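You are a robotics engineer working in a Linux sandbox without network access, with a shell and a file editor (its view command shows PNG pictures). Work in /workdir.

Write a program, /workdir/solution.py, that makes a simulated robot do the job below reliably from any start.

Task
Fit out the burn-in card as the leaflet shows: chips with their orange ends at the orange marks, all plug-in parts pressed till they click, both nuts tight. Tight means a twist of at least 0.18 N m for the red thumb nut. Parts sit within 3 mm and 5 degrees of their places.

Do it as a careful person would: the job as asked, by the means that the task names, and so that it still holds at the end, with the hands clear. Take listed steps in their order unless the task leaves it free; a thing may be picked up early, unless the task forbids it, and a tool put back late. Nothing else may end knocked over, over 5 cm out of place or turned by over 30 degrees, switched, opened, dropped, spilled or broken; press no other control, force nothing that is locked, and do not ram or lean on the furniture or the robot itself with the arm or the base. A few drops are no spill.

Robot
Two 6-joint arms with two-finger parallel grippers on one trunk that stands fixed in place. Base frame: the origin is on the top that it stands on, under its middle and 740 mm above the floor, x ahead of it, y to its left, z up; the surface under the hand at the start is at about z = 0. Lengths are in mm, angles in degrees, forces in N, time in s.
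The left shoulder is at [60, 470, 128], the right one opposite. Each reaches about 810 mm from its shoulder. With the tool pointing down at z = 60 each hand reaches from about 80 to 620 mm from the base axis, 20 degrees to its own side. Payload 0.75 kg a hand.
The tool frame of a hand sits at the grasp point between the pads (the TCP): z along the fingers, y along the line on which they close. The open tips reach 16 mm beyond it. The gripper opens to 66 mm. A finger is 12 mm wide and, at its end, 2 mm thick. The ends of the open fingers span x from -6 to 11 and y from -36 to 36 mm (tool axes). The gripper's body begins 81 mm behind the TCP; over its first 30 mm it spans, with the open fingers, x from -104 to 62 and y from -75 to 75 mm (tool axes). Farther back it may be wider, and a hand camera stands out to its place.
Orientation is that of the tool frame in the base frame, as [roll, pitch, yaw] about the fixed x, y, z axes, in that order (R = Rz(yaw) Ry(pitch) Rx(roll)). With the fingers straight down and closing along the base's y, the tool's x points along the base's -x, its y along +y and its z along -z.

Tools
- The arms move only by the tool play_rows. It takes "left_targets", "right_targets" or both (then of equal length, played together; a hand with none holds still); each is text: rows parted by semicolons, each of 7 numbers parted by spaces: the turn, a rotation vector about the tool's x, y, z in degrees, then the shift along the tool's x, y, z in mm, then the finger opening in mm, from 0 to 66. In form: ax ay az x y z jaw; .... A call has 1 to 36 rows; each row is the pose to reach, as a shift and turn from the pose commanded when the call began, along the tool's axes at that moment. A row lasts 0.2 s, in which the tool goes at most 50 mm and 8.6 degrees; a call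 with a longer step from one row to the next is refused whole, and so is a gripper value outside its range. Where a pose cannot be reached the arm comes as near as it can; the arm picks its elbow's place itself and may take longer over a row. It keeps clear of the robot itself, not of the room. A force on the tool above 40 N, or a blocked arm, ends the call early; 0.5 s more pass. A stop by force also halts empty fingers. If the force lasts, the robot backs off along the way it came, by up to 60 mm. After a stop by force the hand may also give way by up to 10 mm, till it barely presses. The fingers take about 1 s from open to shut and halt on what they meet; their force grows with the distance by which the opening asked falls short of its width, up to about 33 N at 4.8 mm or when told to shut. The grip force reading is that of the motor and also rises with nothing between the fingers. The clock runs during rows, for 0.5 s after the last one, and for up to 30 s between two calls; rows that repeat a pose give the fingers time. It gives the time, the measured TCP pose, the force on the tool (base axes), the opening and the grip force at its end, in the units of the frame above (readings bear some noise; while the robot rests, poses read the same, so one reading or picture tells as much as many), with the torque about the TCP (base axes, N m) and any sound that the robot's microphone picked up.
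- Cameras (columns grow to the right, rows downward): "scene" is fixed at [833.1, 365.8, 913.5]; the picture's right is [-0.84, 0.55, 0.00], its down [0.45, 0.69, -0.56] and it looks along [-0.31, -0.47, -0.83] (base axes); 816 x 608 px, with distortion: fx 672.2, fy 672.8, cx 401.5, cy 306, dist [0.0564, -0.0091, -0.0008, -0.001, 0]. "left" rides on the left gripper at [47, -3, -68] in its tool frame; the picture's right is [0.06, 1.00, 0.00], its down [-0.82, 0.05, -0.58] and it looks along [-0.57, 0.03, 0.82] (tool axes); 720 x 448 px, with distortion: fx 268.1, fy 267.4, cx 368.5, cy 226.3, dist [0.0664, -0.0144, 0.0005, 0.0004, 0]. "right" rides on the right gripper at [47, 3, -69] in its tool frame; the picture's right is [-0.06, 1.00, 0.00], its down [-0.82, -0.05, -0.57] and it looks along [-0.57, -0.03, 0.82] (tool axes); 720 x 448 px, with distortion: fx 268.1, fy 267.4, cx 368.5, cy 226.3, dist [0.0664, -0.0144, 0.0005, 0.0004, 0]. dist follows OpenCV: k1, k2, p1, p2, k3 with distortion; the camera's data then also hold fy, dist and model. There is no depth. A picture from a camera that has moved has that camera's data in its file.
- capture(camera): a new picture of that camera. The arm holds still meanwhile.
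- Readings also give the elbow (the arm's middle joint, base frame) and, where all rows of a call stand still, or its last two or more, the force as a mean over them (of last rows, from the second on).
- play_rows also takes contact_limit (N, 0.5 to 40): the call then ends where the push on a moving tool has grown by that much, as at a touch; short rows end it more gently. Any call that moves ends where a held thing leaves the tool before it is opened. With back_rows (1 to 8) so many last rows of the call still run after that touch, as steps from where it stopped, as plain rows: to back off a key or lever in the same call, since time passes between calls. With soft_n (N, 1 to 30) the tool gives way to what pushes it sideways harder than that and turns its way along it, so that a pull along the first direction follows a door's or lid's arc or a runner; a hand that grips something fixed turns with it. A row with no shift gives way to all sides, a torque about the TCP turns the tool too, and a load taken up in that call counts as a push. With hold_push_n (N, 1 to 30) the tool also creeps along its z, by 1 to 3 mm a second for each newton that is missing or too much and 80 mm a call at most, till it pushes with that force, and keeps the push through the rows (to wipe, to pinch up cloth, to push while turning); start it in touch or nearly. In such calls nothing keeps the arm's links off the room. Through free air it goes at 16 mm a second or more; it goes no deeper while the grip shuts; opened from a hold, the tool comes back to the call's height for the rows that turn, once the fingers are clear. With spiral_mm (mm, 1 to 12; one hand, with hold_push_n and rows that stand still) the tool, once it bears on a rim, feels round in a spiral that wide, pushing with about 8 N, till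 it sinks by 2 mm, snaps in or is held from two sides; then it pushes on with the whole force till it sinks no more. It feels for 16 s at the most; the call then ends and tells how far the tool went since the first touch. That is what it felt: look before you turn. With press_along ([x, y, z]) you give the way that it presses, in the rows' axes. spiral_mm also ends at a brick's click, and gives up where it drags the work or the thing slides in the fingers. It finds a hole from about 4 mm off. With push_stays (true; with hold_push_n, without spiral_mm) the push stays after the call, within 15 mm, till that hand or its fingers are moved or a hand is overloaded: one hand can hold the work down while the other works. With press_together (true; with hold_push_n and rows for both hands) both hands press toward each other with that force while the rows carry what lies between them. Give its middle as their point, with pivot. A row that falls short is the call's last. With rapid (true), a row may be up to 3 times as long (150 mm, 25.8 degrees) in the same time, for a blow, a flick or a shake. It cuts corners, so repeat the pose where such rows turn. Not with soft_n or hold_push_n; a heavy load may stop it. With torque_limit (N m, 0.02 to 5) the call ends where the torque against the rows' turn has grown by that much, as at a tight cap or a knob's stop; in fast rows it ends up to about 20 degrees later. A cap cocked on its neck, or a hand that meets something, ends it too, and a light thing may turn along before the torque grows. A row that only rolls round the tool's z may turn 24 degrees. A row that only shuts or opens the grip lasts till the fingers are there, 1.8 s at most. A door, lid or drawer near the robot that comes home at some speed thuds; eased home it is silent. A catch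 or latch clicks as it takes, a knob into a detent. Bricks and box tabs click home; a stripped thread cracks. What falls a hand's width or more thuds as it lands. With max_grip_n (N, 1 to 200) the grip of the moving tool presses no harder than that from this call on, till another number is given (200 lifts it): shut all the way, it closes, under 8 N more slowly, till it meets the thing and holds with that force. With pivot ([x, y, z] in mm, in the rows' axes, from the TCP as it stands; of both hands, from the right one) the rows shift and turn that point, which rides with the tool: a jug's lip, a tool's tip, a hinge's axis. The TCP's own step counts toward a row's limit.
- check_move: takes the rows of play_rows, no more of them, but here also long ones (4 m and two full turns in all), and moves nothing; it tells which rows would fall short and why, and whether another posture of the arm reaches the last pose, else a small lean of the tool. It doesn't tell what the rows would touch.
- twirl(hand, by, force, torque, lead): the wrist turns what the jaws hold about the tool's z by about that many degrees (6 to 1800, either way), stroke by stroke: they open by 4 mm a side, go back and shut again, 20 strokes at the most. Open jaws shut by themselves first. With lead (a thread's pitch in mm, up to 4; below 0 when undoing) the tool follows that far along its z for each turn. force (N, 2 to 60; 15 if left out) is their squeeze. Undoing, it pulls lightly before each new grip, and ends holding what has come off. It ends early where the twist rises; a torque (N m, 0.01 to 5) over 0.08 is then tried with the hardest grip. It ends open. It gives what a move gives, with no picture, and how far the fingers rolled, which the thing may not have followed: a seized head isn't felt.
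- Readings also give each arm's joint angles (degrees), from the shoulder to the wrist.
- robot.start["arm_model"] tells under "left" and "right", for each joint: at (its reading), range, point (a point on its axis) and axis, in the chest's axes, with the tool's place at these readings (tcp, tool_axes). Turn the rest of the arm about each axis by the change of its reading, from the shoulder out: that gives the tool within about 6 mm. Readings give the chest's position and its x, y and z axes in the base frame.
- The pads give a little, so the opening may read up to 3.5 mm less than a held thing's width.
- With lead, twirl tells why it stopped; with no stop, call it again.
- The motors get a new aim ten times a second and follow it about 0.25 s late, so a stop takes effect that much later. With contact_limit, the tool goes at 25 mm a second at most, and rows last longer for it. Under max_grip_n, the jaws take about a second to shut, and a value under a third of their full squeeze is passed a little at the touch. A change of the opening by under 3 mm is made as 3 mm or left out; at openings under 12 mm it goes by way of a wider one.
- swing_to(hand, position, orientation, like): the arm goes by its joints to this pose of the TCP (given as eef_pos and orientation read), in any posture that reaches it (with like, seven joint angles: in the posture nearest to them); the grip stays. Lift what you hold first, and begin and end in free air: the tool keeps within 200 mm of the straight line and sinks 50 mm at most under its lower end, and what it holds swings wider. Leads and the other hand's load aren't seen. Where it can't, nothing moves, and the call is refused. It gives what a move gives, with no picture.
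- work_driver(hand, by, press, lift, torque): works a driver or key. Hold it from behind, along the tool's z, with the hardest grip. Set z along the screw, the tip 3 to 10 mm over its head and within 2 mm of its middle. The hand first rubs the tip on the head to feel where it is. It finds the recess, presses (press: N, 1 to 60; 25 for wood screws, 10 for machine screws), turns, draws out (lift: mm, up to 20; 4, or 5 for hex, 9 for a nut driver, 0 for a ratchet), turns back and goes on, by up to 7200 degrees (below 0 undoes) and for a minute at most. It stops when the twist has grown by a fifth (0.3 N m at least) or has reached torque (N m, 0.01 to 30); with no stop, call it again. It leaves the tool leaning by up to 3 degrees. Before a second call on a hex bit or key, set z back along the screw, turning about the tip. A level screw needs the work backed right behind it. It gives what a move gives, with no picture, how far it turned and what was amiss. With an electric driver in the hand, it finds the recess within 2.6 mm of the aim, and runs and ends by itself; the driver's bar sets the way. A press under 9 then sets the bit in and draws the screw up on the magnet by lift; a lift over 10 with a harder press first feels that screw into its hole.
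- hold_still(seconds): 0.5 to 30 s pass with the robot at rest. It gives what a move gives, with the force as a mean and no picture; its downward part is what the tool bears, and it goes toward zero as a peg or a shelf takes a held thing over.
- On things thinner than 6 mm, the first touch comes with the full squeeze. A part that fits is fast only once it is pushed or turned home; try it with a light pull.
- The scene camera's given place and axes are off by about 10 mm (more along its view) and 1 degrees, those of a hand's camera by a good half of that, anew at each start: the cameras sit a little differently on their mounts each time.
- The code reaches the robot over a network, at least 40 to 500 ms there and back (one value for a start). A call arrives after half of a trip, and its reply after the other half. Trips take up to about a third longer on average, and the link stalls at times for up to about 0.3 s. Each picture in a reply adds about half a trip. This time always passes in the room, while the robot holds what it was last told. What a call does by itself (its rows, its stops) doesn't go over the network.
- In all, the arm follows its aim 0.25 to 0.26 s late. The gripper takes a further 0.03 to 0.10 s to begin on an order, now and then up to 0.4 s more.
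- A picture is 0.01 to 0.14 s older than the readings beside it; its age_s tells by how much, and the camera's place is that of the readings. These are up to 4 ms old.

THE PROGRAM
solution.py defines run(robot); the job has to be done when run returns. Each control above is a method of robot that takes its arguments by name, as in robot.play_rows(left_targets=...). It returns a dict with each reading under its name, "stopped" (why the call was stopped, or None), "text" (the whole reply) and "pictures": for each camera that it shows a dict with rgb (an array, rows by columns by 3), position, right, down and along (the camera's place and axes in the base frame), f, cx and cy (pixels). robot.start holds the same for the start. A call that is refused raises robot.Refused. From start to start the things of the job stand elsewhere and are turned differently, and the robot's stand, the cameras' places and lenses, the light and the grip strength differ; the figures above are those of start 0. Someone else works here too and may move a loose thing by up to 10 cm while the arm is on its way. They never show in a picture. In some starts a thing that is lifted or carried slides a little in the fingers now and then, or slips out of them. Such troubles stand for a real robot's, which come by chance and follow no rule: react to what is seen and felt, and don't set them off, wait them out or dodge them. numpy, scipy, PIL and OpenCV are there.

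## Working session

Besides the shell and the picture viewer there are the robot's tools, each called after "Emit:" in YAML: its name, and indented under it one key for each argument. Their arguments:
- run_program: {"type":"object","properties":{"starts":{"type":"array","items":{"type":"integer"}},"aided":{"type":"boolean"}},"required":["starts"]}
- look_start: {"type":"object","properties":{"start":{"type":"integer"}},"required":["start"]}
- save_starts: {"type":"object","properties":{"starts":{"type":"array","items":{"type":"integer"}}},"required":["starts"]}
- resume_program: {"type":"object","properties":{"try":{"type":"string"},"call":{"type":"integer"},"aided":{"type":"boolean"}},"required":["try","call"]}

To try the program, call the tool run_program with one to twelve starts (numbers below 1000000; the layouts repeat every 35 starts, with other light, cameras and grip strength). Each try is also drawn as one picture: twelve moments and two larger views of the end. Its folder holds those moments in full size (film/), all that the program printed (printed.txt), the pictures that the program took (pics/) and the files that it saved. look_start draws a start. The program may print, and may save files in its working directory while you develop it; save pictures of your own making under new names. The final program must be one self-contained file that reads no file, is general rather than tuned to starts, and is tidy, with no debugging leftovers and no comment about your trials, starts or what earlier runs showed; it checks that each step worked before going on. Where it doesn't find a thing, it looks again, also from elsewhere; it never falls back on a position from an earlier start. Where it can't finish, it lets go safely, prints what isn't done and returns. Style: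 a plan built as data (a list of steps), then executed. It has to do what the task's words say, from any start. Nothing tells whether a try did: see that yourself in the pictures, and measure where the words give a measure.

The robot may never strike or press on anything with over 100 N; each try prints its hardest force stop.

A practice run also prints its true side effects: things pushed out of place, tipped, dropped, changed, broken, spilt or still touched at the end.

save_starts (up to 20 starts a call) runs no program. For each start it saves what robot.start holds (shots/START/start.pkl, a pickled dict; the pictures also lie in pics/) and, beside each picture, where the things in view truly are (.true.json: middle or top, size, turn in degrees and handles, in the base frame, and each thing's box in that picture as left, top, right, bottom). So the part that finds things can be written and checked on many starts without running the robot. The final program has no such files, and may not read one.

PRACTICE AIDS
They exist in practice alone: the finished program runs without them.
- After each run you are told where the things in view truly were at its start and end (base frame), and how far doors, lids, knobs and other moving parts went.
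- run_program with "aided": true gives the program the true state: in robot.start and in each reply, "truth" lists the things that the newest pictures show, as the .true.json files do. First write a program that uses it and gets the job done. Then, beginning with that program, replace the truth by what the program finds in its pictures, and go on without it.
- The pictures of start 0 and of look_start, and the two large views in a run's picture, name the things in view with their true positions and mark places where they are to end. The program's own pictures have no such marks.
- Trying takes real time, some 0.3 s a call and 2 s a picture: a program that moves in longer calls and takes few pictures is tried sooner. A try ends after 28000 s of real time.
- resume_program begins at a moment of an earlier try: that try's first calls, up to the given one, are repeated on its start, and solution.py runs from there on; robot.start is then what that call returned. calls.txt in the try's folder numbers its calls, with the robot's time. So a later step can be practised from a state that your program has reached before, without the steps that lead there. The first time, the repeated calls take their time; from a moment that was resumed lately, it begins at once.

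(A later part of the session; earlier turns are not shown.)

```bash
cd /workdir; cat src/85_handling.py src/87_fitting.py
```

```text
# ---------------------------------------------------------------- picking up and setting down


def centred(hold, grasp):
    """A part's pose in the hand once the pads have squared and centred it, given the grasp that was meant."""
    slide = offset(inv(grasp), hold)
    return nudge(inv(grasp), slide * (1, 0, 1, 0, 1, 0))


def descend(arm, tool, up, depth, point=TIP):
    """Takes a point of the tool down along `up` to a pose, in stages that are short enough for the shoulder's arc.

    Gives how far it has stayed above it.
    """
    stray = depth * np.linalg.norm(unit(arm.slopes(point)[:3, 1]) + up)
    for height in np.linspace(depth, 0, int(stray / 2.4) + 2)[1:]:
        goal = shift(height * up) @ tool
        arm.trim(goal, point, .6)
        if arm.lower(carry(goal, point)[2], point) > 2.5:
            break
    return arm.height(point) - carry(tool, point)[2]


def pick(bench, part, move):
    """Takes a part, aiming by a last look at it."""
    arm, up = bench.use(move.arm.side), upward(part.pose)
    arm.travel(arm.model.joints(shift(HOVER * up) @ part.pose @ move.grasp), bench.space(), OPEN)
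    view = arm.capture()
    check_neighbours(bench, view, part)
    if (seen := measure(bench, part, view)) is None:
        part.oriented = False
        raise Mishap(f"the {part.kind.name} is not where it was")
    tool = seen @ move.grasp
    depth = part.kind.solid(seen)[:, 2].max() - carry(tool, finger_points(0))[:, 2].min()
    arm.approach(tool, TIP, depth + 4, move.width + GAPE)
    left = descend(arm, tool, up, depth)
    LOG.append(dict(tag="note", what="pick", error=offset(tool @ shift(TIP), arm.tool @ shift(TIP)), depth=depth))
    if left > 2.5:
        part.oriented = False
        raise Mishap(f"the fingers met something beside the {part.kind.name}")
    arm.grip(0)
    if not -5 < arm.width - move.width < 2.5:
        arm.grip(max(arm.width, move.width) + GAPE)
        part.oriented = False
        raise Mishap(f"the fingers did not close on the {part.kind.name} as they should")
    arm.part, arm.held_width, arm.clicked = part, move.width, False
    arm.grasped = arm.hold = centred(inv(arm.tool) @ seen, move.grasp)
    bench.parts.remove(part)
    if part.kind is BAR and 12 < seen[2, 3] < 30 and not bench.fixtures:
        bench.fixtures.append(BAR.solid(shift(0, 0, -BAR.size[2]) @ seen))  # its supports
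    arm.glide(shift(HOVER * up) @ tool, 12)


def sight_hold(arm, view):
    """Measures how the part sits between the fingers. It is taken to have slid only where that fits clearly better."""
    kind, tool = arm.part.kind, arm.tool
    if arm.width < arm.held_width - 5:
        raise Mishap(f"the {kind.name} has slipped out of the fingers")
    view, axes = view.unmasked(view.pose), np.kron(np.eye(2), tool[:3, :3])

    def fit(hold, spread):
        return fit_edges([view], kind.edges, tool @ hold, axes @ np.diag(spread) ** 2 @ axes.T, (4, 3, 2, 2), least=4.)

    if kind is BAR:
        slid = inv(tool) @ slide_bar([view], fit(arm.grasped, [1.5, .5, 1.5, .5, 1, .5]).pose, 45)
        arm.grasped = slid if abs((inv(arm.grasped) @ slid)[0, 3]) > 2.5 else arm.grasped
    slides = [(x, 0, z, 0, angle, 0) for x, z, angle in steps_around(1, (4, 4, 5)) * (2.5, 2.5, 1.5 if kind is BAR else 5)]
    holds = nudge(arm.grasped, np.array(slides))
    likeliest = np.argsort(-match(view, kind, tool @ holds)[0])[:8]
    held = fit(arm.grasped, [1.5, .5, 1.5, .5, 1, .5])
    slid = max((fit(hold, [2, .5, 2, .5, 4, .5]) for hold in [arm.grasped, *holds[likeliest]]), key=lambda fit: fit.hits)
    LOG.append(dict(tag="hold", kind=kind.name, was=arm.grasped, hold=inv(tool) @ held.pose, slid=inv(tool) @ slid.pose, tool=tool, hits=[(f.hits, f.seen) for f in (held, slid)]))
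    if slid.hits > 1.2 * held.hits + 3 and slid.share > .45:
        arm.grasped = arm.hold = inv(tool) @ slid.pose
    else:
        arm.hold = inv(tool) @ held.pose if held.share > .35 else arm.grasped


def sight_card(bench, arm, view):
    """Where the card stands by a picture from close by, in the arm's own reckoning."""
    solids = [part.solid() for part in bench.parts] + ([arm.part.kind.solid(arm.tool @ arm.hold)] if arm.part else [])
    views = [view.without(solids)]
    fit = fit_edges(views, card_edges, bench.card, [1.5, 1.5, 1.5, .3, .3, .4], (7, 5, 3, 2, 2))
    if fit.share < .55:
        starts = [bench.card @ shift(x, y, 0) @ turn(2, yaw / 3) for x, y, yaw in steps_around(7, (2, 2, 1))]
        fit = best_fit(views, card_edges, starts, [6, 6, 1.5, .3, .3, 2], (10, 7, 5, 3, 2, 2), .65)
    LOG.append(dict(tag="cardfit", pose=fit.pose, hits=fit.hits, seen=fit.seen))
    if fit.share < .5 or fit.hits < 12:
        bench.card_lost = True
        raise Mishap("the card is not where it was")
    if (np.array(apart(level(fit.pose), bench.card)) > (3.5, 1)).any():
        bench.move_card(fit.pose)
    return fit.pose


def foot_of(arm):
    """The middle of the held part's lower face, in the tool's frame."""
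    pose = arm.tool @ arm.hold
    up = upward(pose)
    return carry(inv(arm.tool), pose[:3, 3] + up * ((arm.part.kind.solid(pose) - pose[:3, 3]) @ up).min())


def bring(bench, arm, place, height):
    """Carries the held part to some height over a place."""
    arm.travel(arm.model.joints(shift(0, 0, height) @ place @ inv(arm.hold)), bench.space())


def let_go(bench, arm, pose):
    """Opens the fingers and lifts the hand off the part, which is left at that pose."""
    part = arm.part
    arm.relax()
    arm.grip(arm.held_width + GAPE - 2)
    arm.part, part.pose = None, pose
    bench.parts.append(part)
    arm.rise(HOVER - 5, 8)
    return part


def set_down(bench, arm, place):
    """Stands the held part on the table or a tray."""
    bring(bench, arm, place, HOVER)
    sight_hold(arm, arm.capture())
    tool, foot = place @ inv(arm.hold), foot_of(arm)
    arm.approach(tool, foot, 6)
    arm.trim(tool, foot, 1.2)
    left = arm.lower(carry(tool, foot)[2] - 5, foot) - 5
    LOG.append(dict(tag="down", error=offset(tool, arm.tool), left=left))
    if left > 6:
        raise Mishap(f"something lies where the {arm.part.kind.name} was to be set down")
    return let_go(bench, arm, shift(offset(tool, arm.tool)[:3] * (1, 1, 0)) @ place)


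def put_aside(bench, arm):
    """Sets the held part down wherever the hand can do so most easily."""
    part, space = arm.part, bench.space()
    sight_hold(arm, arm.capture())
    part.pose = arm.tool @ arm.hold
    places = bench.places(part, anyhow=True)
    grasp = Grasps(inv(arm.hold)[None], np.array([arm.held_width]), np.zeros(1))
    for lift in (0, 4, 10):
        costs = hold_costs(arm, space, shift(0, 0, lift) @ places, grasp, .25)[:, 0]
        costs += apart(part.pose, places)[0] / 400 + (places[:, 2, 2] < .5) * (.3 + part.kind.squat)
        if np.isfinite(costs).any():
            return set_down(bench, arm, places[costs.argmin()])
    raise Mishap(f"there is nowhere to set the {part.kind.name} down")


def clear_away(bench, part, pose):
    """Moves an inspected part well away from a pose. Tells whether a hand could."""
    places = bench.places(part, anyhow=True)
    move = plan_move(list(bench.arms.values()), bench.space(part), part, places[apart(pose, places)[0] > 120], [], .25)
    if move:
        pick(bench, part, move)
        set_down(bench, move.arm, move.place)
    return bool(move)


def loose_parts(bench, pose):
    """The parts that are not fitted yet, nearest to a pose first."""
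    return sorted((part for part in bench.parts if not part.site), key=lambda part: apart(part.pose, pose)[0])


def fetch(bench, kind, seat):
    """Brings a loose part into a hand in a grasp that suits a seat. Gives the arm, and the seat as that grasp turns it."""
    for part in loose_parts(bench, bench.card @ seat)[::-1]:
        if part.kind is not kind and bench.on_card(part.pose[:3, 3]):
            inspect(bench, part)
            clear_away(bench, part, bench.card)
    loose = [part for part in loose_parts(bench, bench.card @ seat) if part.kind is kind]
    if not loose:
        raise Mishap(f"the {kind.name} is not to be found")
    loose = [part for part in loose if bench.on_card(part.pose[:3, 3])] or loose
    for part in loose:
        for _ in range(7):
            if not inspect(bench, part):
                if clear_away(bench, part, part.pose):
                    continue
                break
            goals = bench.card @ seat @ kind.equals
            moves = (plan_move(list(bench.arms.values()), bench.space(part), part, goals, bench.places(part, anyhow), 1.)
                     for anyhow in (False, True))
            move = next(filter(None, moves), None)
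            LOG.append(dict(tag="move", kind=kind.name, pose=part.pose, move=move and (move.arm.side, move.grasp, move.width, move.place, move.final, move.cost)))
            if move is None:
                break
            pick(bench, part, move)
            if move.final:
                return move.arm, inv(bench.card) @ move.place
            set_down(bench, move.arm, move.place)
    for part in loose_parts(bench, loose[0].pose)[1:3]:
        if part.kind is not BAR and apart(part.pose, loose[0].pose)[0] < 100:
            inspect(bench, part)
            if clear_away(bench, part, loose[0].pose):
                break
    raise Mishap(f"no hand can get at the {kind.name}")


# ---------------------------------------------------------------- fitting parts to the card

GAP = 3.5  # how far over a rim or a stud a part is lined up
HOPS = ((0, 0), (0, 0), (1, 0), (-1, 0), (0, .9), (0, -.9), (1, .9), (-1, -.9), (1, -.9), (-1, .9), (2, 0), (-2, 0))
HELD_PUSHES, BARE_PUSHES = (14, 18, 21, 24), (12, 17, 21, 25, 28, 31, 34, 38)


def line_up(bench, arm, seat, rim):
    """Holds the part just over a rim that lies that high above its seat. Gives the tool's pose for the seat itself."""
    for _ in range(4):
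        view, before = arm.capture(), arm.tool
        sight_hold(arm, view)
        tool = sight_card(bench, arm, view) @ seat @ inv(arm.hold)
        arm.approach(shift(0, 0, rim) @ tool, foot_of(arm), GAP)
        if apart(before, arm.tool)[0] < 4:
            return tool
    raise Mishap(f"the {arm.part.kind.name} does not line up with its place")


def proud(arm, place):
    """How far the held part's highest corner is from being down at a place."""
    return (arm.part.kind.solid(arm.tool @ arm.hold) - arm.part.kind.solid(place))[:, 2].max()


def entries(bench, arm, seat, rim, push=0):
    """Lowers the held part past a rim, feeling for the way in. Yields its place whenever it seems to have entered."""
    depth = 4 if push else np.clip(rim - 4, 6, 11)
    bring(bench, arm, bench.card @ seat, rim + 22)
    for along, across in HOPS:
        tool, foot = line_up(bench, arm, seat, rim), foot_of(arm)
        place, floor, sideways = tool @ arm.hold, carry(tool, foot)[2], unit(tool[:3, 1] * (1, 1, 0))
        tool = shift(across * sideways + along * np.cross(sideways, Z) + rim * Z) @ tool
        arm.trim(tool, foot, turning=min(2, arm.part.kind.size[0] / 57))
        LOG.append(dict(tag="line", hop=(along, across), error=offset(tool @ shift(foot), arm.tool @ shift(foot))))
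        arm.lower(floor + rim - depth, foot)
        touch, aim = arm.height(foot) - floor, arm.aim
        LOG.append(dict(tag="touch", below=rim - touch, error=offset(tool @ shift(foot), arm.tool @ shift(foot))))
        if touch > rim + 5:
            arm.part.oriented = False
            raise Mishap(f"the {arm.part.kind.name} meets something over its place")
        if push:
            arm.press(arm.tool, push, foot)
        sight_hold(arm, arm.capture())
        LOG.append(dict(tag="touch", below=rim - arm.height(foot) + floor, corner=rim - proud(arm, place), error=offset(tool @ shift(foot), arm.tool @ shift(foot)), clicked=arm.clicked))
        if arm.clicked or proud(arm, place) < rim - (.7 if push else .45 * depth):
            yield place
        arm.ease(aim, rest=0)
        arm.hang(floor + rim + GAP, foot)


def press_home(arm, point, pushes):
    """Presses harder and harder, till a click is heard, the tool strays, or the force nears that of a stop."""
    contact = arm.tool
    for force in pushes:
        if arm.clicked or np.linalg.norm(arm.force) > 35:
            break
        arm.press(contact, force, point)
        strayed = carry(arm.tool, point) - carry(contact, point)
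        LOG.append(dict(tag="press", force=force, strayed=strayed, read=arm.force, clicked=arm.clicked))
        if np.linalg.norm(strayed[:2]) > 1.8 or strayed[2] < -8:
            break


def sight_seat(bench, arm, view, part, seat):
    """Measures a part on the card. Gives how it is nudged off its seat, or None where it is not there."""
    card = sight_card(bench, arm, view)
    part.pose = card @ inv(bench.card) @ part.pose
    seen = measure(bench, part, view, (1.5, 1.5, .7, .5, .5, 2))
    part.pose = bench.card @ inv(card) @ (part.pose if seen is None else seen)
    LOG.append(dict(tag="off", error=None if seen is None else offset(card @ seat, seen)))
    return None if seen is None else offset(card @ seat, seen)


def check_seat(bench, part, seat, views):
    """Sees that a part sits right, by the last picture or else by new ones. If it does not, it counts as loose."""
    for fresh in (not views, True, True):
        if fresh:
            look_anew(bench, part.pose[:3, 3], 150, views)
        part.pose = bench.card @ seat
        off = sight_seat(bench, bench.active, views[-1], part, seat)
        if off is not None and np.linalg.norm(off[:3]) < 2.5 and np.linalg.norm(off[3:5 + (part.kind is not NUT)]) < 4:
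            return
    bench.done.discard(part.site)
    part.site, part.oriented = None, False
    raise Mishap(f"the {part.kind.name} does not sit right")


def tamp(bench, part):
    """Presses a part that stands in its socket with the shut fingertips. Tells whether it clicked."""
    pokes, arms = Grasps.pokes(part.kind), list(bench.arms.values())
    costs = np.array([hold_costs(arm, bench.space(part), part.pose[None], pokes, 2.)[0] for arm in arms])
    which, how = np.unravel_index(costs.argmin(), costs.shape)
    arm, poke = bench.use(arms[which].side), inv(bench.card) @ part.pose @ pokes.poses[how]
    arm.travel(arm.model.joints(shift(0, 0, HOVER) @ bench.card @ poke), bench.space(), OPEN)
    tool, arm.clicked = sight_card(bench, arm, arm.capture()) @ poke, False
    arm.grip(0)
    arm.approach(tool, TIP, 6)
    arm.trim(tool, TIP, .5)
    left = arm.lower(carry(tool, TIP)[2] - 5, TIP) - 5
    LOG.append(dict(tag="note", what="tamp", left=left, lean=np.degrees(np.arccos(-tool[2, 2]))))
    if -3.5 < left < 4:
        with contextlib.suppress(Mishap):  # a stop by force does no harm here
            press_home(arm, TIP, BARE_PUSHES)
    arm.relax()
    arm.rise(HOVER, 8)
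    return arm.clicked


def plug_in(bench, step):
    """Sets a part into its socket and presses it till it clicks."""
    arm, seat = fetch(bench, step.kind, step.seat)
    for place in entries(bench, arm, seat, step.rim, 10):
        with contextlib.suppress(Mishap):
            press_home(arm, foot_of(arm), HELD_PUSHES)
        left = proud(arm, place)
        LOG.append(dict(tag="note", what="pressed", left=left, clicked=arm.clicked))
        if arm.clicked or left < step.rim - 2:
            part = let_go(bench, arm, shift(0, 0, 0 if arm.clicked else left) @ bench.card @ seat)
            if not (arm.clicked or tamp(bench, part)):
                part.oriented = False
                break
            part.pose, part.site = bench.card @ seat, step.name
            return
    raise Mishap(f"the {step.kind.name} does not click into {step.name}")


def lay_on(bench, step):
    """Lowers a part over what is to keep it in place, lets go, and sees that it sits right."""
    arm, seat = fetch(bench, step.kind, step.seat)
    for place in entries(bench, arm, seat, step.rim):
        foot, tool = foot_of(arm), place @ inv(arm.hold)
        if (left := arm.height(foot) - carry(tool, foot)[2]) > 10:
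            descend(arm, tool, Z, left, foot)
        arm.lower(carry(tool, foot)[2] - 3, foot)
        LOG.append(dict(tag="note", what="laid", left=proud(arm, place), error=offset(place, arm.tool @ arm.hold)))
        if offset(place, arm.tool @ arm.hold)[2] < 2.5:
            part = let_go(bench, arm, bench.card @ seat)
            check_seat(bench, part, seat, [arm.capture()])
            part.site, part.seat = step.name, seat
            return
    raise Mishap(f"the {step.kind.name} does not go down at {step.name}")


def check_sinks(bench, _):
    """Nothing holds the heat sinks down yet, and later they cannot be put right."""
    for part in [part for part in bench.parts if part.kind is SINK and part.site]:
        check_seat(bench, part, part.seat, [])
```

```bash
cd /workdir; cat src/68_finding.py src/82_looking.py
```

```text
# ---------------------------------------------------------------- finding and measuring parts


def match(view, kind, poses):
    """For each pose: how well the colours in and around the part's outline agree, and what share of it shows."""
    eyes = carry(inv(poses), [view.eye])[:, 0]
    rims = kind.rims.only(slice(None, None, 2))
    rim = kind.facing(eyes)[:, ::2].prod(-1) < 0
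    across = unit(np.cross(rims.along, rims.points - eyes[:, None]))
    across *= np.sign((across * rims.outward).sum(-1, keepdims=True))
    width = 2.2 * np.maximum(1, np.linalg.norm(eyes, axis=1) / view.focal[0])[:, None, None]
    inner, outer = (view.project(carry(poses, rims.points + way * width * across)) for way in (-1, 1))
    shown = rim * view.sample(inner, view.free, nearest=True) * view.sample(outer, view.free, nearest=True)
    inside, outside = (view.sample(pixels, view.likeness(kind.colour)) / 100 for pixels in (inner, outer))
    step = ramp(np.linalg.norm(view.sample(inner) - view.sample(outer), axis=-1), 10, 45)
    score = ((.5 * inside + .5 * (inside - outside).clip(0) * step + .2 * step) * shown).sum(1) / (1.2 * shown.sum(1) + 1e-6)
    for x, y, z, length, width, colour in kind.marks:
        pixels = view.project(carry(poses, block(shift(x, y, z), (.5 * length, .6 * width, 0))[::2]))
        marked = view.sample(pixels, view.likeness(colour)).mean(1) / 100
        score += .3 * (marked - .7) * (unit(eyes)[:, 2] > .3) - .1 * (unit(eyes)[:, 2] <= .3)
    return score - .12 * kind.squat * (np.abs(poses[:, 2, 2]) < .7), shown.sum(1) / rim.sum(1).clip(1)


def off_shade(view, kind, pose):
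    """By how much the part's upper face is too bright or too dark for its kind, against the ground: from 0 to 1."""
    if kind.shade is None:
        return 0.
    solid = kind.solid(pose)
    top = solid[np.argsort(-solid[:, 2])[:kind.sides]]
    ring = pose[:3, 3] + carry(turn(2, np.arange(0, 360, 20)), [(min(kind.size[0], 40), 0, 0)])[:, 0]
    inside, around = (view.sample(view.project(points)).max(1) for points in ((top + top.mean(0)) / 2, ring))
    ground = max(np.percentile(around, 65), .7 * np.percentile(view.rgb[::8, ::8].max(2), 85))
    return ramp(abs(np.log((np.median(inside) + 8) / (ground + 8)) - kind.shade), .2 if kind.shade > -.5 else .55, 1.2)


def agreement(view, kind, pose):
    """The match in one picture, from 0 to about 1, or None where it shows too little of the place."""
    (score,), (shown,) = match(view, kind, pose[None])
    return score - .8 * off_shade(view, kind, pose) if shown > (.2 if kind is BAR else .55) else None


def showing(views, point, most):
    """The pictures that show a point best."""
    views = [view for view in views if view.shows(point + 8 * CORNERS).mean() > .5]
    return sorted(views, key=lambda view: np.linalg.norm(view.eye - point) / view.focal[0])[:most]


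def fit_part(views, kind, pose, spread, coarse=(6, 4, 2)):
    """Fits by colour first, which shadows do not disturb, and then by the edges themselves."""
    rough = fit_edges([view.tinted(kind.colour) for view in views], kind.silhouette, pose, spread, coarse, least=8.)
    return fit_edges(views, kind.edges, rough.pose, spread, (2.5, 2, 2), least=4., prior=pose)


def seeds(view, colour, floor):
    """Points at the middles of those blobs of a colour that may be parts, widest first. `floor` tells the height at a point."""
    colour, radius = ("orange", 1.5) if colour == "chip" else (colour, 4.)
    pixels = np.stack(np.meshgrid(*(np.arange(n) for n in view.free.shape[::-1])), -1)
    mask = view.likeness(colour) > 50
    mask = cv2.morphologyEx(mask.astype(np.uint8), cv2.MORPH_OPEN, np.ones((3, 3)))
    depth = cv2.distanceTransform(cv2.morphologyEx(mask, cv2.MORPH_CLOSE, np.ones((7, 7))) & view.free, cv2.DIST_L2, 5)
    depth = cv2.GaussianBlur(depth, (0, 0), 2)
    peaks = pixels[(depth >= cv2.dilate(depth, np.ones((13, 13)))) & (depth > 1.2)]
    if not len(peaks):
        return np.zeros((0, 3))
    points = view.at_height(peaks, np.array([[floor(point) + 12] for point in view.at_height(peaks, 30)]))
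    wide = depth[peaks[:, 1], peaks[:, 0]] * np.linalg.norm(points - view.eye, axis=1) / view.focal[0]
    return points[np.argsort(-wide)][(np.sort(wide)[::-1] > radius) & (np.sort(wide)[::-1] < 36)]


def merit(views, kind, pose):
    """How well a pose explains the pictures by colours and edges, from 0 to about 1. Each picture may be a little off."""
    fits = [fit_edges([view], kind.edges, pose, (1.2, 1.2, 1.2, .3, .3, .3), (3, 2), least=4.) for view in views]
    colours = [score for view, fit in zip(views, fits) if (score := agreement(view, kind, fit.pose)) is not None]
    edges = sum(fit.hits for fit in fits) / (sum(fit.seen for fit in fits) + 6)
    return max(np.mean(colours or [0]), 0) ** .75 * edges / kind.clarity


def doubt(kind, pose, space):
    """How unlikely a part is to rest in a pose: tilted with nothing to lean on, in the air, or inside something."""
    if kind is BAR:  # it lies on supports
        return 0.
    tilt = np.degrees(np.arccos(min(upward(pose)[2], 1)))
    slim = pose[:3, 3] + (kind.solid(pose) - pose[:3, 3]) * (.5, .5, 1)
    return ((.05 if space.uneven(pose[:3, 3], .6 * kind.size.max()) else .25) * ramp(tilt, 4, 12)
            + .3 * ramp(space.above(carry(pose, kind.skin), 2), 1, 9) + .3 * ramp(-space.above(slim, 0), 7, 20))


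def locate(views, kind, point, space):
    """The best pose for a part that lies anyhow near a point, with its merit.

    Guesses in all ways of lying are dropped onto what is there, and the best ones are bred on by random nudges.
    """
    views, chance = showing(views, point, 3), np.random.default_rng(0)
    if not views:
        return 0., None

    def gaps(poses, slimmed):
        middles = poses[:, None, :3, 3]
        return space.above(middles + (carry(poses, kind.skin) - middles) * (slimmed, slimmed, 1), 0)

    def rate(poses):
        scores = np.mean([np.where(shown > .5, score, .3) for score, shown in (match(view, kind, poses) for view in views)], 0)
        return scores - .3 * ramp(gaps(poses, 1.1), 3, 12) - .3 * ramp(-gaps(poses, .5), 5, 18)

    flat = (turn(2, np.arange(0, 360, 15))[:, None] @ kind.rests()).reshape(-1, 4, 4)
    tumbled = twist(np.hstack([np.zeros((3000, 3)), Rotation.random(3000, 0).as_rotvec(degrees=True)]))
    ray, starts = (point - views[0].eye) / (point - views[0].eye)[2], []
    searches = [(np.repeat(flat, 16, 0), 2, (1, 1, .4, .1, .1, 2.5)), (tumbled, 4, (1, 1, 1, 2.5, 2.5, 2.5))]
    for ways, count, freedom in searches[:1 + space.uneven(point, kind.size.max())]:
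        aside = chance.normal(size=(len(ways), 3)) * (.2, .2, 0) * kind.size[0]
        heights = np.zeros(len(ways))
        for _ in range(3):
            poses = shift(point + aside + ray * heights[:, None]) @ ways
            heights = heights - gaps(poses, .5)
        scores = rate(poses)
        for kept, spread in ((16, 4), (8, 3), (5, 2), (4, 1.3), (3, .8)) if scores.max() > .33 else ():
            parents = poses[np.argsort(-scores)[:kept * count]]
            poses = nudge(parents, chance.normal(size=(20, len(parents), 6)) * freedom * spread)
            poses[0] = parents
            scores = rate(poses.reshape(-1, 4, 4)).reshape(20, -1)
            poses, scores = poses[scores.argmax(0), range(len(parents))], scores.max(0)
        best = []
        for pose in poses[np.argsort(-scores)][np.sort(scores)[::-1] > .35]:
            if len(best) < count and all(apart(pose @ kind.equals, other)[1].min() > 12 for other in best):
                best.append(pose)
        starts += best
    fitted = [fit_part(views, kind, pose, [4, 4, 3, 6, 6, 8], (4, 2)).pose for pose in starts]
    return max(((merit(views, kind, pose) - doubt(kind, pose, space), pose) for pose in fitted),
               key=lambda item: item[0], default=(0., None))


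def slide_bar(views, pose, reach):
    """The bar's pose, slid along its length to where its ends and holes show best."""
    slides, scores = np.arange(-reach, reach + .1, 1.)[:, None] * pose[:3, 0], 0
    for view in views:
        edges = BAR.edges(carry(inv(pose), view.eye))
        weights = 1 + 4 * (np.abs(edges.points[:, 0]) > 111) * np.hypot(*edges.along[:, 1:].T)
        sharpness = min(1, view.focal[0] / np.linalg.norm(view.eye - pose[:3, 3]))
        scores = scores + sharpness * edge_support(view, edges.moved(pose), shift(slides)) @ weights
    return shift(slides[np.argmax(scores)]) @ pose


def locate_bar(views, point):
    """The best pose for the clamp bar through a point, with its merit. One picture gives its line, the others its heights."""
    near = showing(views, point, 4)
    if not near:
        return 0., None
    poses = shift(point) @ turn(2, np.arange(0, 180, 1.5))
    scores = match(near[0], BAR, poses)[0]
    if scores.max() < .35:
        return 0., None
    pixels, poses = near[0].project(carry(poses[scores.argmax()], [-80 * X, 80 * X])), []
    for heights in itertools.product(range(5, 90, 8), repeat=2):
        one, other = near[0].at_height(pixels, np.array(heights)[:, None])
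        along = unit(other - one)
        poses.append(frame(along, unit(np.cross(Z, along)), unit(Z - along * along[2]), (one + other) / 2))
    poses = np.array(poses)
    scores = sum(score * shown for score, shown in (match(view, BAR, poses) for view in near)) - .3 * np.abs(poses[:, 2, 0])
    pose = poses[scores.argmax()]
    for reach in (130, 40):
        pose = slide_bar(views, fit_part(views, BAR, pose, [4, 4, 4, 2, 2, 2]).pose, reach)
    pose = fit_part(views, BAR, pose, [3, 3, 3, 2, 2, 2], (4, 2)).pose
    return merit(views, BAR, pose), pose


def label_contrast(view, kind, pose):
    """How sharply a picture shows the part's top (pixels a millimetre), and how much a label stands out on it."""
    sight = view.eye - carry(pose, kind.size[2] / 2 * Z)
    sharpness = unit(sight) @ pose[:3, 2] * view.focal[0] / np.linalg.norm(sight)
    if kind.marks:
        x, y, z, length, width, colour = kind.marks[-1]
        points = block(pose @ shift(x, y, z), (.4 * length, .6 * width, 0))
        return sharpness * view.shows(points).all(), view.sample(view.project(points), view.likeness(colour)).mean() / 1000
    length, width, (ink, window) = kind.label
    x, y = np.meshgrid(*(np.arange(1.5 - half, half - 1.4, .5) for half in kind.size[:2] / 2))
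    points = carry(pose, np.dstack([x, y, np.full(x.shape, kind.size[2] / 2)]))
    inside = (np.abs(x) < length / 2) & (np.abs(y) < width / 2)
    inked = np.log(cv2.GaussianBlur(view.sample(view.project(points)), (0, 0), 1) + 20) @ np.float32(ink)
    strokes = cv2.morphologyEx(inked, cv2.MORPH_TOPHAT, np.ones(window))[inside]
    return sharpness * view.shows(points)[inside].all(), np.sqrt(np.mean(strokes ** 2))


# ---------------------------------------------------------------- looking for parts

PLAUSIBLE, CONVINCING = .5, .62  # merits
LABEL_CONTRAST = .04
SHARP = .7  # pixels a millimetre that it takes to tell a plain face from a labelled one


def look_at(bench, target, distance, rate):
    """Takes a picture of a point, along the line of sight that `rate` likes best among the free ones."""
    space, options = bench.space(), []
    for arm, farther in itertools.product(bench.arms.values(), (0, 50, 120)):
        q, sights = arm.viewpoints(target, distance + farther, (0, 15, 30, 45, 55), space, 16)
        if len(q):
            hidden = space.above(target - sights[:, None] * np.arange(35, distance, 8)[:, None], 0) < 0
            scores = rate(sights) - hidden - np.abs(q - arm.q).max(1) / 700 - farther / 200 - .2 * (arm is not bench.active)
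            options.append((scores.max(), arm, q[scores.argmax()]))
    if not options:
        raise Mishap("no hand can bring its camera there")
    _, arm, q = max(options, key=lambda option: option[0])
    bench.use(arm.side).travel(q, space, OPEN)
    return arm.capture()


def look_anew(bench, target, distance, views, faces=np.zeros((0, 3))):
    """Adds a picture of a point from another side, which shows as many faces with these normals as it can."""
    def rate(sights):
        stale = sum(ramp(sights @ unit(target - old.eye), .6, 1) for old in views)
        return ramp(-sights @ faces.T, .25, .65).sum(1) - (1 if views else 4) * np.abs(sights[:, 2] + .83) - stale

    views.append(look_at(bench, target, distance, rate))


def refit(bench, part, views):
    """Fits a part to pictures: from where it is thought to be, and from scratch unless that is beyond doubt. Gives the merit."""
    kind, space = part.kind, bench.space(part)
    views = [bench.unobstructed(view, part) for view in views]
    pose = fit_part(views, kind, part.pose, [4, 4, 2, 3, 3, 6], (8, 5, 3, 2)).pose
    pose = fit_part(views, kind, slide_bar(views, pose, 60) if kind is BAR else pose, [3, 3, 2, 3, 3, 4]).pose
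    score = merit(views, kind, pose) - doubt(kind, pose, space)
    if kind is not BAR and not (part.oriented and score > CONVINCING):
        rival, elsewhere = locate(views, kind, part.pose[:3, 3], space)
        if rival > score + .02:
            score, pose, part.oriented = rival, elsewhere, False
    LOG.append(dict(tag="refit", kind=kind.name, was=part.pose, pose=pose, score=float(score), count=len(views), tilt=float(np.degrees(np.arccos(min(1, upward(pose)[2]))))))
    part.pose = pose if score > PLAUSIBLE else part.pose
    return score


def confirm(bench, part, views):
    """Measures a part from close by, adding to the pictures till they leave no doubt. Tells whether it is there."""
    if part.kind is BAR:
        for _ in range(2):
            ends = carry(part.pose, [-100 * X, 100 * X])
            views[:] = [look_at(bench, end, 170, lambda sights: -4 * sights[:, 2]) for end in ends]
            score = refit(bench, part, views)
            if np.linalg.norm(ends.mean(0) - part.pose[:3, 3]) < 25:
                break
        return score > PLAUSIBLE
    for count, enough in enumerate((CONVINCING, CONVINCING, PLAUSIBLE)):
        look_anew(bench, part.pose[:3, 3], 135, views)
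        if count or part.oriented:
            score = refit(bench, part, views)
            if score > enough and (count or part.oriented and upward(part.pose)[2] > LEVEL):
                return True
            if count and score < PLAUSIBLE / 2:
                break
    return False


def orient(bench, part, views):
    """Looks at a part from more sides till it is clear which face is its top. Tells whether it has become clear."""
    kind, tops = part.kind, part.kind.tops()
    while not part.oriented and (kind.label or kind.marks):
        bare = [bench.unobstructed(view, part) for view in views]
        poses = [fit_edges([view], kind.edges, part.pose, (1.5, 1.5, 1, .5, .5, 1), (3, 2), least=4.).pose for view in bare]
        sharpness, contrast = np.array([max(label_contrast(view, kind, pose @ top) for view, pose in zip(bare, poses))
                                        for top in tops]).T
        LOG.append(dict(tag="label", kind=kind.name, sharpness=sharpness.copy(), contrast=contrast.copy()))
        unseen, normals = sharpness < SHARP, (part.pose @ tops)[:, :3, 2]
        sideways = unseen & (normals[:, 2] > -.7)
        part.oriented = (contrast * ~unseen).max() > LABEL_CONTRAST
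        if part.oriented or not sideways.any() or len(views) > 3 + unseen.sum():
            top = tops[np.argmax(contrast * ~unseen if part.oriented else unseen)]
            part.pose = fit_part(bare, kind, part.pose @ top, [2, 2, 2, 2, 2, 2]).pose
            return part.oriented or unseen.sum() == 1 or (unseen.any() and not sideways.any())
        look_anew(bench, part.pose[:3, 3], 135, views, normals[sideways])
    part.oriented = part.oriented or kind is BAR or part.pose[2, 2] > LEVEL
    return True


def inspect(bench, part):
    """Makes sure of where a part lies and, as far as it can, of how. Tells whether its top is known."""
    views = []
    if not confirm(bench, part, views):
        bench.forget(part)
        raise Mishap(f"the {part.kind.name} is not where it was")
    check_neighbours(bench, views[-1], part)
    known = orient(bench, part, views)
    part.pose = bench.at_rest(part.kind, part.pose)
    return known


def candidates(bench, views, kinds):
    """Parts of some kinds, all of one colour, that the pictures may show; each with its merit."""
    space, tried = bench.space(), []
    for view in views:
        for point in seeds(bench.unexplained(view), kinds[0].colour, bench.floor):
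            ray = unit(point - view.eye)
            if not bench.on_table(point) or any(np.linalg.norm(np.cross(old - point, ray)) < reach for old, reach in tried):
                continue
            tried.append((point, 7))
            for kind in kinds:
                clear = [bench.unobstructed(one, Part(kind, shift(point))) for one in views]
                score, pose = locate_bar(clear, point) if kind is BAR else locate(clear, kind, point, space)
                LOG.append(dict(tag="cand", kind=kind.name, point=point, score=score, pose=pose))
                if score > .8 * PLAUSIBLE:
                    tried += [(spot, 20 if score > CONVINCING else 8) for spot in Part(kind, pose).core()]
                    yield score - .1 * (len(showing(views, point, 2)) == 1), Part(kind, pose)


def recognise(bench, views):
    """Adds the missing parts that the pictures show, the most convincing and largest first. Doubtful ones get a closer look."""
    groups = [[kind for kind in bench.missing() if kind is BAR]]
    groups += [[kind for kind in bench.missing() if kind.colour == colour and kind is not BAR]
               for colour in dict.fromkeys(kind.colour for kind in KINDS)]
    found = [candidate for kinds in groups if kinds for candidate in candidates(bench, views, kinds)]
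    refuted = []
    for score, part in sorted(found, key=lambda item: -item[0] - .06 * np.log(item[1].kind.size.prod())):
        rivals = bench.parts + [other for other in refuted if other.kind is part.kind]
        if part.kind in bench.missing() and len(refuted) < 8 and not any(part.overlaps(other) for other in rivals):
            bench.parts.append(part)
            if score < CONVINCING and not confirm(bench, part, []):
                refuted.append(bench.parts.pop())
            LOG.append(dict(tag="note", what="found", kind=part.kind.name, at=part.pose[:3, 3], score=100 * float(score), kept=part in bench.parts))


def survey(bench):
    """Looks over both trays, quarter by quarter."""
    for tray, _ in sorted(bench.trays, key=lambda tray: tray[0][1, 3]):
        for x, y in ((-70, -70), (80, -70), (80, 70), (-70, 70)):
            towards = unit(-tray[:3, :2] @ (x, y) / 250 - Z)
            yield look_at(bench, carry(tray, (x, y, 10)), 250, lambda sights: 3 * sights @ towards)


def blobs(bench, view):
    """Points at which a picture shows the colour of a missing part, likeliest first."""
    view = bench.unexplained(view)
    found = [[point for point in seeds(view, colour, bench.floor) if bench.on_table(point)]
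             for colour in dict.fromkeys(kind.colour for kind in bench.missing())]
    return [point for rank in itertools.zip_longest(*found) for point in rank if point is not None]


def hiding_places(bench):
    """Where to look for missing parts: where one was lost, where the scene camera sees its colour, and all around the card."""
    yield from bench.lost
    bench.use(None)
    yield from blobs(bench, bench.scene())[:8]
    yield from filter(bench.on_table, bench.card[:3, 3] + steps_around(140, (1, 3, 0)))


def search(bench):
    """Looks about till no part is missing."""
    looked, places = [], hiding_places(bench)
    while bench.missing() and (target := next(places, None)) is not None:
        target = target * (1, 1, 0) + (bench.floor(target) + 15) * Z
        if all(np.linalg.norm(target - old) > 50 for old in looked):
            looked.append(target)
            views = [look_at(bench, target, 230, lambda sights: -2 * sights[:, 2])]
            while len(views) < 3 and blobs(bench, views[0]):
                look_anew(bench, target, 230, views)
            recognise(bench, views)
    bench.lost = []


def measure(bench, part, view, spread=(1.5, 1.5, 1, .5, .5, 2)):
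    """The pose of a known part by one picture, or None where it is not there."""
    view = bench.unobstructed(view, part)
    fits = [fit_part([view], part.kind, part.pose, spread, (8, 5, 3, 2)),
            fit_edges([view], part.kind.edges, part.pose, spread, (4, 3, 2, 2), least=4.)]
    fit = max(fits, key=lambda fit: fit.hits)
    colours = agreement(view, part.kind, fit.pose)
    LOG.append(dict(tag="measure", kind=part.kind.name, was=part.pose, pose=fit.pose, hits=[(f.hits, f.seen) for f in fits], agree=colours or 0))
    if fit.seen < 10:
        return part.pose
    coloured = colours is None or colours > .42 * part.kind.clarity
    return fit.pose if fit.share > (.45 if coloured else .68) else None


def check_neighbours(bench, view, part):
    """Makes sure that the other loose parts which a picture should show well are still there."""
    for other in [other for other in bench.parts if other is not part and not other.site and other.kind is not BAR]:
        clear, middle = bench.unobstructed(view, other), other.pose[:3, 3]
        if match(clear, other.kind, other.pose[None])[1][0] > .8 and np.linalg.norm(middle - view.eye) < 230:
            if measure(bench, other, view, (3, 3, 2, 1, 1, 4)) is None:
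                other.oriented = False
                if locate([clear], other.kind, middle, bench.space(other))[0] < PLAUSIBLE:
                    bench.forget(other)
    if bench.lost:
        raise Mishap("a part is not where it was")
```

```bash
cd /workdir; grep -n "" runs/022_start0/trace.txt | sed -n '1,2p'; grep -n "==" runs/022_start0/trace.txt | head -60; cat tools/lib.py | head -80
```

```text
2:0 0s key -72 [0.0]
3:0 0s == find the card
4:5 9s == calibrate left arm
5:24 48s == calibrate right arm
6:44 98s == find the parts
27:69 183s == chip at U1
44:99 242s == chip at U2
60:133 304s == chip at U3
77:175 372s == chip at U4
94:211 436s == heat sink at the top of U1
110:250 502s == heat sink at the top of U2
126:292 579s == heat sink at the top of U3
142:336 652s == heat sink at the top of U4
158:370 710s == check the heat sinks
167:378 719s == clamp bar at the studs
187:463 873s == thumb nut at S1
207:528 988s == thumb nut at S2
230:602 1112s == run the nut at S1 down
239:689 1284s == run the nut at S2 down
245:706 1319s == tighten the nut at S2
256:897 1596s == recover
260:898 1598s == recover
261:899 1600s == tighten the nut at S2
266:966 1702s == recover
267:967 1704s == tighten the nut at S2
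271:981 1726s == recover
272:982 1729s == tighten the nut at S1
279:1031 1799s == retighten the nut at S2
285:1047 1824s == retighten the nut at S1
291:1062 1847s == yellow load module at R1
309:1102 1911s == red load module at R2
332:1172 2032s == white load module at R3
356:1258 2180s == blue load module at R4
376:1309 2271s == fuse holder at F1
401:1392 2419s == fuse holder at F2
424:1460 2552s == relay at K1
455:1567 2764s == shorting plug at J1
496:1720 3045s == shorting plug at J2
526:1855 3299s == end
import glob,pickle,json,sys,os,time
LOG=[]
for _f in sorted(glob.glob('/workdir/src/[0-9]*.py')): exec(compile(open(_f).read(),_f,'exec'))
np.set_printoptions(precision=2,suppress=True,linewidth=200)
def shot(i): return pickle.load(open(f'/workdir/shots/{i}/start.pkl','rb'))
def truth(i):
    seen={}
    for c in ['scene','left','right']:
        for th in json.load(open(f'/workdir/shots/{i}/pics/000_{c}.true.json'))['things']: seen[(th['name'],tuple(th['centre']))]=th
    return list(seen.values())
def save(name,im): cv2.imwrite('/workdir/view/'+name+'.png',np.ascontiguousarray(im[:,:,::-1]))
def tile(T,n):
    T=list(T)
    while len(T)%n: T.append(T[0]*0)
    return np.vstack([np.hstack(T[i:i+n]) for i in range(0,len(T),n)])
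def dots(im,uv,col=(255,0,0),s=1,r=1):
    for u in np.reshape(uv,(-1,2)):
        if np.abs(u).max()<3000: cv2.circle(im,(int(((u[0]+.5)*s-.5)*16),int(((u[1]+.5)*s-.5)*16)),int(16*r),col,-1,cv2.LINE_AA,4)
    return im
def reading(r,side):
    T=shift(r[side+'_eef_pos']); T[:3,:3]=Rotation.from_euler('xyz',r[side+'_orientation'],degrees=True).as_matrix(); return T
SH={'left':np.array([60,470,128.]),'right':np.array([60,-470,128.])}
def logview(d):
    v=View(dict(rgb=cv2.imdecode(d['jpg'],1),right=X,down=Y,along=Z,position=X,f=d['focal'][0],fy=d['focal'][1],cx=d['centre'][0],cy=d['centre'][1],dist=d['dist'])); v.pose=d['pose'].copy(); v.free=cv2.imdecode(d['free'],0); return v
def records(path):
    with open(path,'rb') as f:
        while True:
            try: yield pickle.load(f)
            except EOFError: return
def log(run,name='log'):
    L=list(records(f'/workdir/runs/{run}/{name}.pkl')); return L[0] if isinstance(L[0],list) else L
KN={k.name:k for k in KINDS}
def bench_at(room,d,card=None):
    b=Bench.__new__(Bench); b.card,b.leaflet,b.trays,b.table=(room['card'] if card is None else card),room['leaflet'],room['trays'],room['table']; b.fixtures=[]; b.lost=[]
    class A:
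        part=None
        def __init__(s,y): s.model=s; s.y=y
        def base(s): return shift(60,s.y,128)
    b.arms={'left':A(470),'right':A(-470)}; b.parts=[Part(KN[n],p.copy(),False,s) for n,p,s in d['parts']]; return b
def draw(v,kind,poses,h=60,s=2.,centre=None,text=None):
    c=v.project(poses[0][:3,3] if centre is None else centre); o=np.clip(c.astype(int)-h,0,np.array(v.rgb.shape[1::-1])-2*h)
    im=cv2.resize(v.rgb[o[1]:o[1]+2*h,o[0]:o[0]+2*h],None,fx=s,fy=s,interpolation=cv2.INTER_CUBIC)
    for P,col in zip(poses,((255,255,0),(255,0,255),(0,255,0))):
        if P is not None: dots(im,v.project(kind.edges(carry(inv(P),v.eye)).moved(P).points)-o,col,s)
    if text: cv2.putText(im,text,(3,14),0,.45,(255,255,0),1)
    return im
```

```bash
cd /workdir; sed -n 230,291p runs/022_start0/trace.txt | cut -c1-330
```

```text
602 1112s == run the nut at S1 down
605 1126s   card [-0.4  0.2 -0.1  0.1  0.2  0.1] 49 61
605 1126s   note what=stance side=right q=[  26.6   13.    98.5    0.6   68.9 -160. ] lean=0.0
618 1148s   note what=stroke width=27.7 error=[-1.7  0.3 -0.3]
632 1174s   note what=stroke width=27.6 error=[0.6 0.2 1. ]
647 1202s   note what=stroke width=27.9 error=[-1.7 -0.1 -0.3]
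659 1226s   note what=stroke width=27.9 error=[ 1.7 -0.1 -0.5]
671 1249s   note what=stroke width=27.7 error=[-1.4 -0.1 -0.6]
685 1275s   note what=stroke width=27.7 error=[ 0.3  0.1 -2.1]
689 1284s == run the nut at S2 down
692 1294s   card [ 0.2  0.3 -0.2 -0.   0.1  0. ] 99 101
692 1294s   note what=stance side=right q=[  49.1   44.1   46.9    0.6   89.4 -160. ] lean=0.0
702 1312s   note what=stroke width=28.8 error=[-1.5 -0.8 -4.4]
703 1314s TEXT play_rows ['stopped in row 8 (right hand): the held thing left the tool; the commanded pose is now the measured one']
703 1314s STOP play_rows stopped in row 8 (right hand): the held thing left the tool; the commanded pose is now the measured one
706 1319s == tighten the nut at S2
710 1327s   card [-0.4 -0.2 -0.1  0.   0.   0.3] 113 115
710 1327s   note what=stance side=right q=[  49.1   44.1   46.9    0.6   89.4 -160. ] lean=0.0
747 1380s   note what=twists twists=[0.0, 0.11, 0.09, 0.05, 0.13, 0.05, 0.06, 0.07, 0.07, 0.04, 0.07, 0.05, 0.05, 0.07, 0.02, 0.05, 0.02, 0.05, 0.07] error=[ 0.1 -0.6 -1.7]
779 1426s   note what=twists twists=[0.0, 0.08, 0.12, 0.11, 0.05, 0.06, 0.07, 0.1, 0.06, 0.08, 0.06, 0.05, 0.04, 0.06, 0.06, 0.06, 0.07, 0.08, 0.07] error=[-0.  -0.7 -1.9]
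806 1462s   note what=twists twists=[0.0, 0.05, 0.09, 0.07, 0.07, 0.1, 0.1, 0.09, 0.13, 0.05, 0.07, 0.07, 0.13, 0.13, 0.11, 0.12, 0.08, 0.07, 0.09, 0.06] error=[ 0.1 -0.4 -1.1]
838 1506s   note what=twists twists=[0.0, 0.07, 0.08, 0.09, 0.13, 0.1, 0.1, 0.14, 0.11, 0.09, 0.03, 0.11, 0.08, 0.13, 0.15, 0.13, 0.11, 0.07, 0.11, 0.11, 0.07] error=[-0.1 -0.5 -1.7]
877 1562s   note what=twists twists=[0.0, 0.07, 0.07, 0.08, 0.1, 0.06, 0.1, 0.12, 0.06, 0.09, 0.08, 0.12, 0.07, 0.05, 0.1, 0.07, 0.1, 0.09, 0.04, 0.05] error=[ 1.4  2.2 -0.6]
897 1596s TEXT play_rows ['stopped in row 2 (right hand): the held thing left the tool; the commanded pose is now the measured one']
897 1596s STOP play_rows stopped in row 2 (right hand): the held thing left the tool; the commanded pose is now the measured one
897 1596s MISHAP the right arm was stopped: stopped in row 2 (right hand): the held thing left the tool; the commanded pose is now the measured one
897 1596s == recover
898 1598s TEXT play_rows ['stopped in row 4 (right hand): the held thing left the tool; the commanded pose is now the measured one']
898 1598s STOP play_rows stopped in row 4 (right hand): the held thing left the tool; the commanded pose is now the measured one
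898 1598s MISHAP the right arm was stopped: stopped in row 4 (right hand): the held thing left the tool; the commanded pose is now the measured one
898 1598s == recover
899 1600s == tighten the nut at S2
903 1606s   card [-0.5  0.1 -0.   0.1  0.1  0.2] 99 102
903 1606s   note what=stance side=right q=[  49.1   44.1   46.9    0.6   89.4 -160. ] lean=0.0
943 1663s   note what=twists twists=[0.0, 0.12, 0.08, 0.12, 0.1, 0.13, 0.13, 0.12, 0.07, 0.08, 0.08, 0.06, 0.05, 0.1, 0.09, 0.08, 0.07, 0.08, 0.11, 0.06] error=[-1.5 -2.1 -2.5]
966 1702s MISHAP the fingers did not close on the nut as they should
966 1702s == recover
967 1704s == tighten the nut at S2
969 1706s   card [-0.8 -0.3  0.1  0.   0.1  0.5] 100 104
969 1706s   note what=stance side=right q=[  49.1   44.1   46.9    0.6   89.4 -160. ] lean=0.0
981 1726s MISHAP the fingers met something beside the nut
981 1726s == recover
982 1729s == tighten the nut at S1
984 1732s   card [-1.6 -0.3 -0.3  0.   0.3  0.4] 58 69
984 1732s   note what=stance side=right q=[  26.6   13.    98.5    0.6   68.9 -160. ] lean=0.0
1012 1769s   note what=twists twists=[0.0, 0.05, 0.03, 0.04, 0.05, 0.1, 0.12, 0.07, 0.07, 0.12, 0.08, 0.06, 0.06, 0.04, 0.05, 0.16, 0.16, 0.26, 0.3, 0.31, 0.31] error=[-2.5 -1.6 -2.5]
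1027 1794s   note what=twists twists=[0.0, 0.31, 0.4] error=[-0.9  0.  -0.2]
1031 1799s   card [-1.9 -0.4 -0.1  0.1  0.4  0.2] 53 69
1031 1799s   off error=[-0.7  0.2 -0.7  0.1 -0.4 -1.1]
1031 1799s == retighten the nut at S2
1033 1802s   card [-1.4 -0.4 -0.   0.   0.1  0.2] 104 107
1033 1802s   note what=stance side=right q=[  49.1   44.1   46.9    0.6   89.4 -160. ] lean=0.0
1043 1819s   note what=twists twists=[0.0, 0.39] error=[-0.7 -0.   0.4]
1047 1824s   card [-1.1 -0.2 -0.4  0.1  0.2  0.3] 73 77
1047 1824s   off error=[-0.4 -0.3 -0.8 -0.  -0.4 -1. ]
1047 1824s == retighten the nut at S1
1049 1827s   card [-1.8 -0.5  0.2  0.   0.6  0.2] 66 78
1049 1827s   note what=stance side=right q=[  26.6   13.    98.5    0.6   68.9 -160. ] lean=0.0
1058 1841s   note what=twists twists=[0.0, 0.21, 0.45] error=[ 0.3 -0.1 -0.8]
1062 1847s   card [-2.  -0.4 -0.1  0.1  0.3  0.2] 66 78
1062 1847s   off error=[-0.4  0.2 -0.8  0.  -0.4 -2. ]
1062 1847s == yellow load module at R1
```

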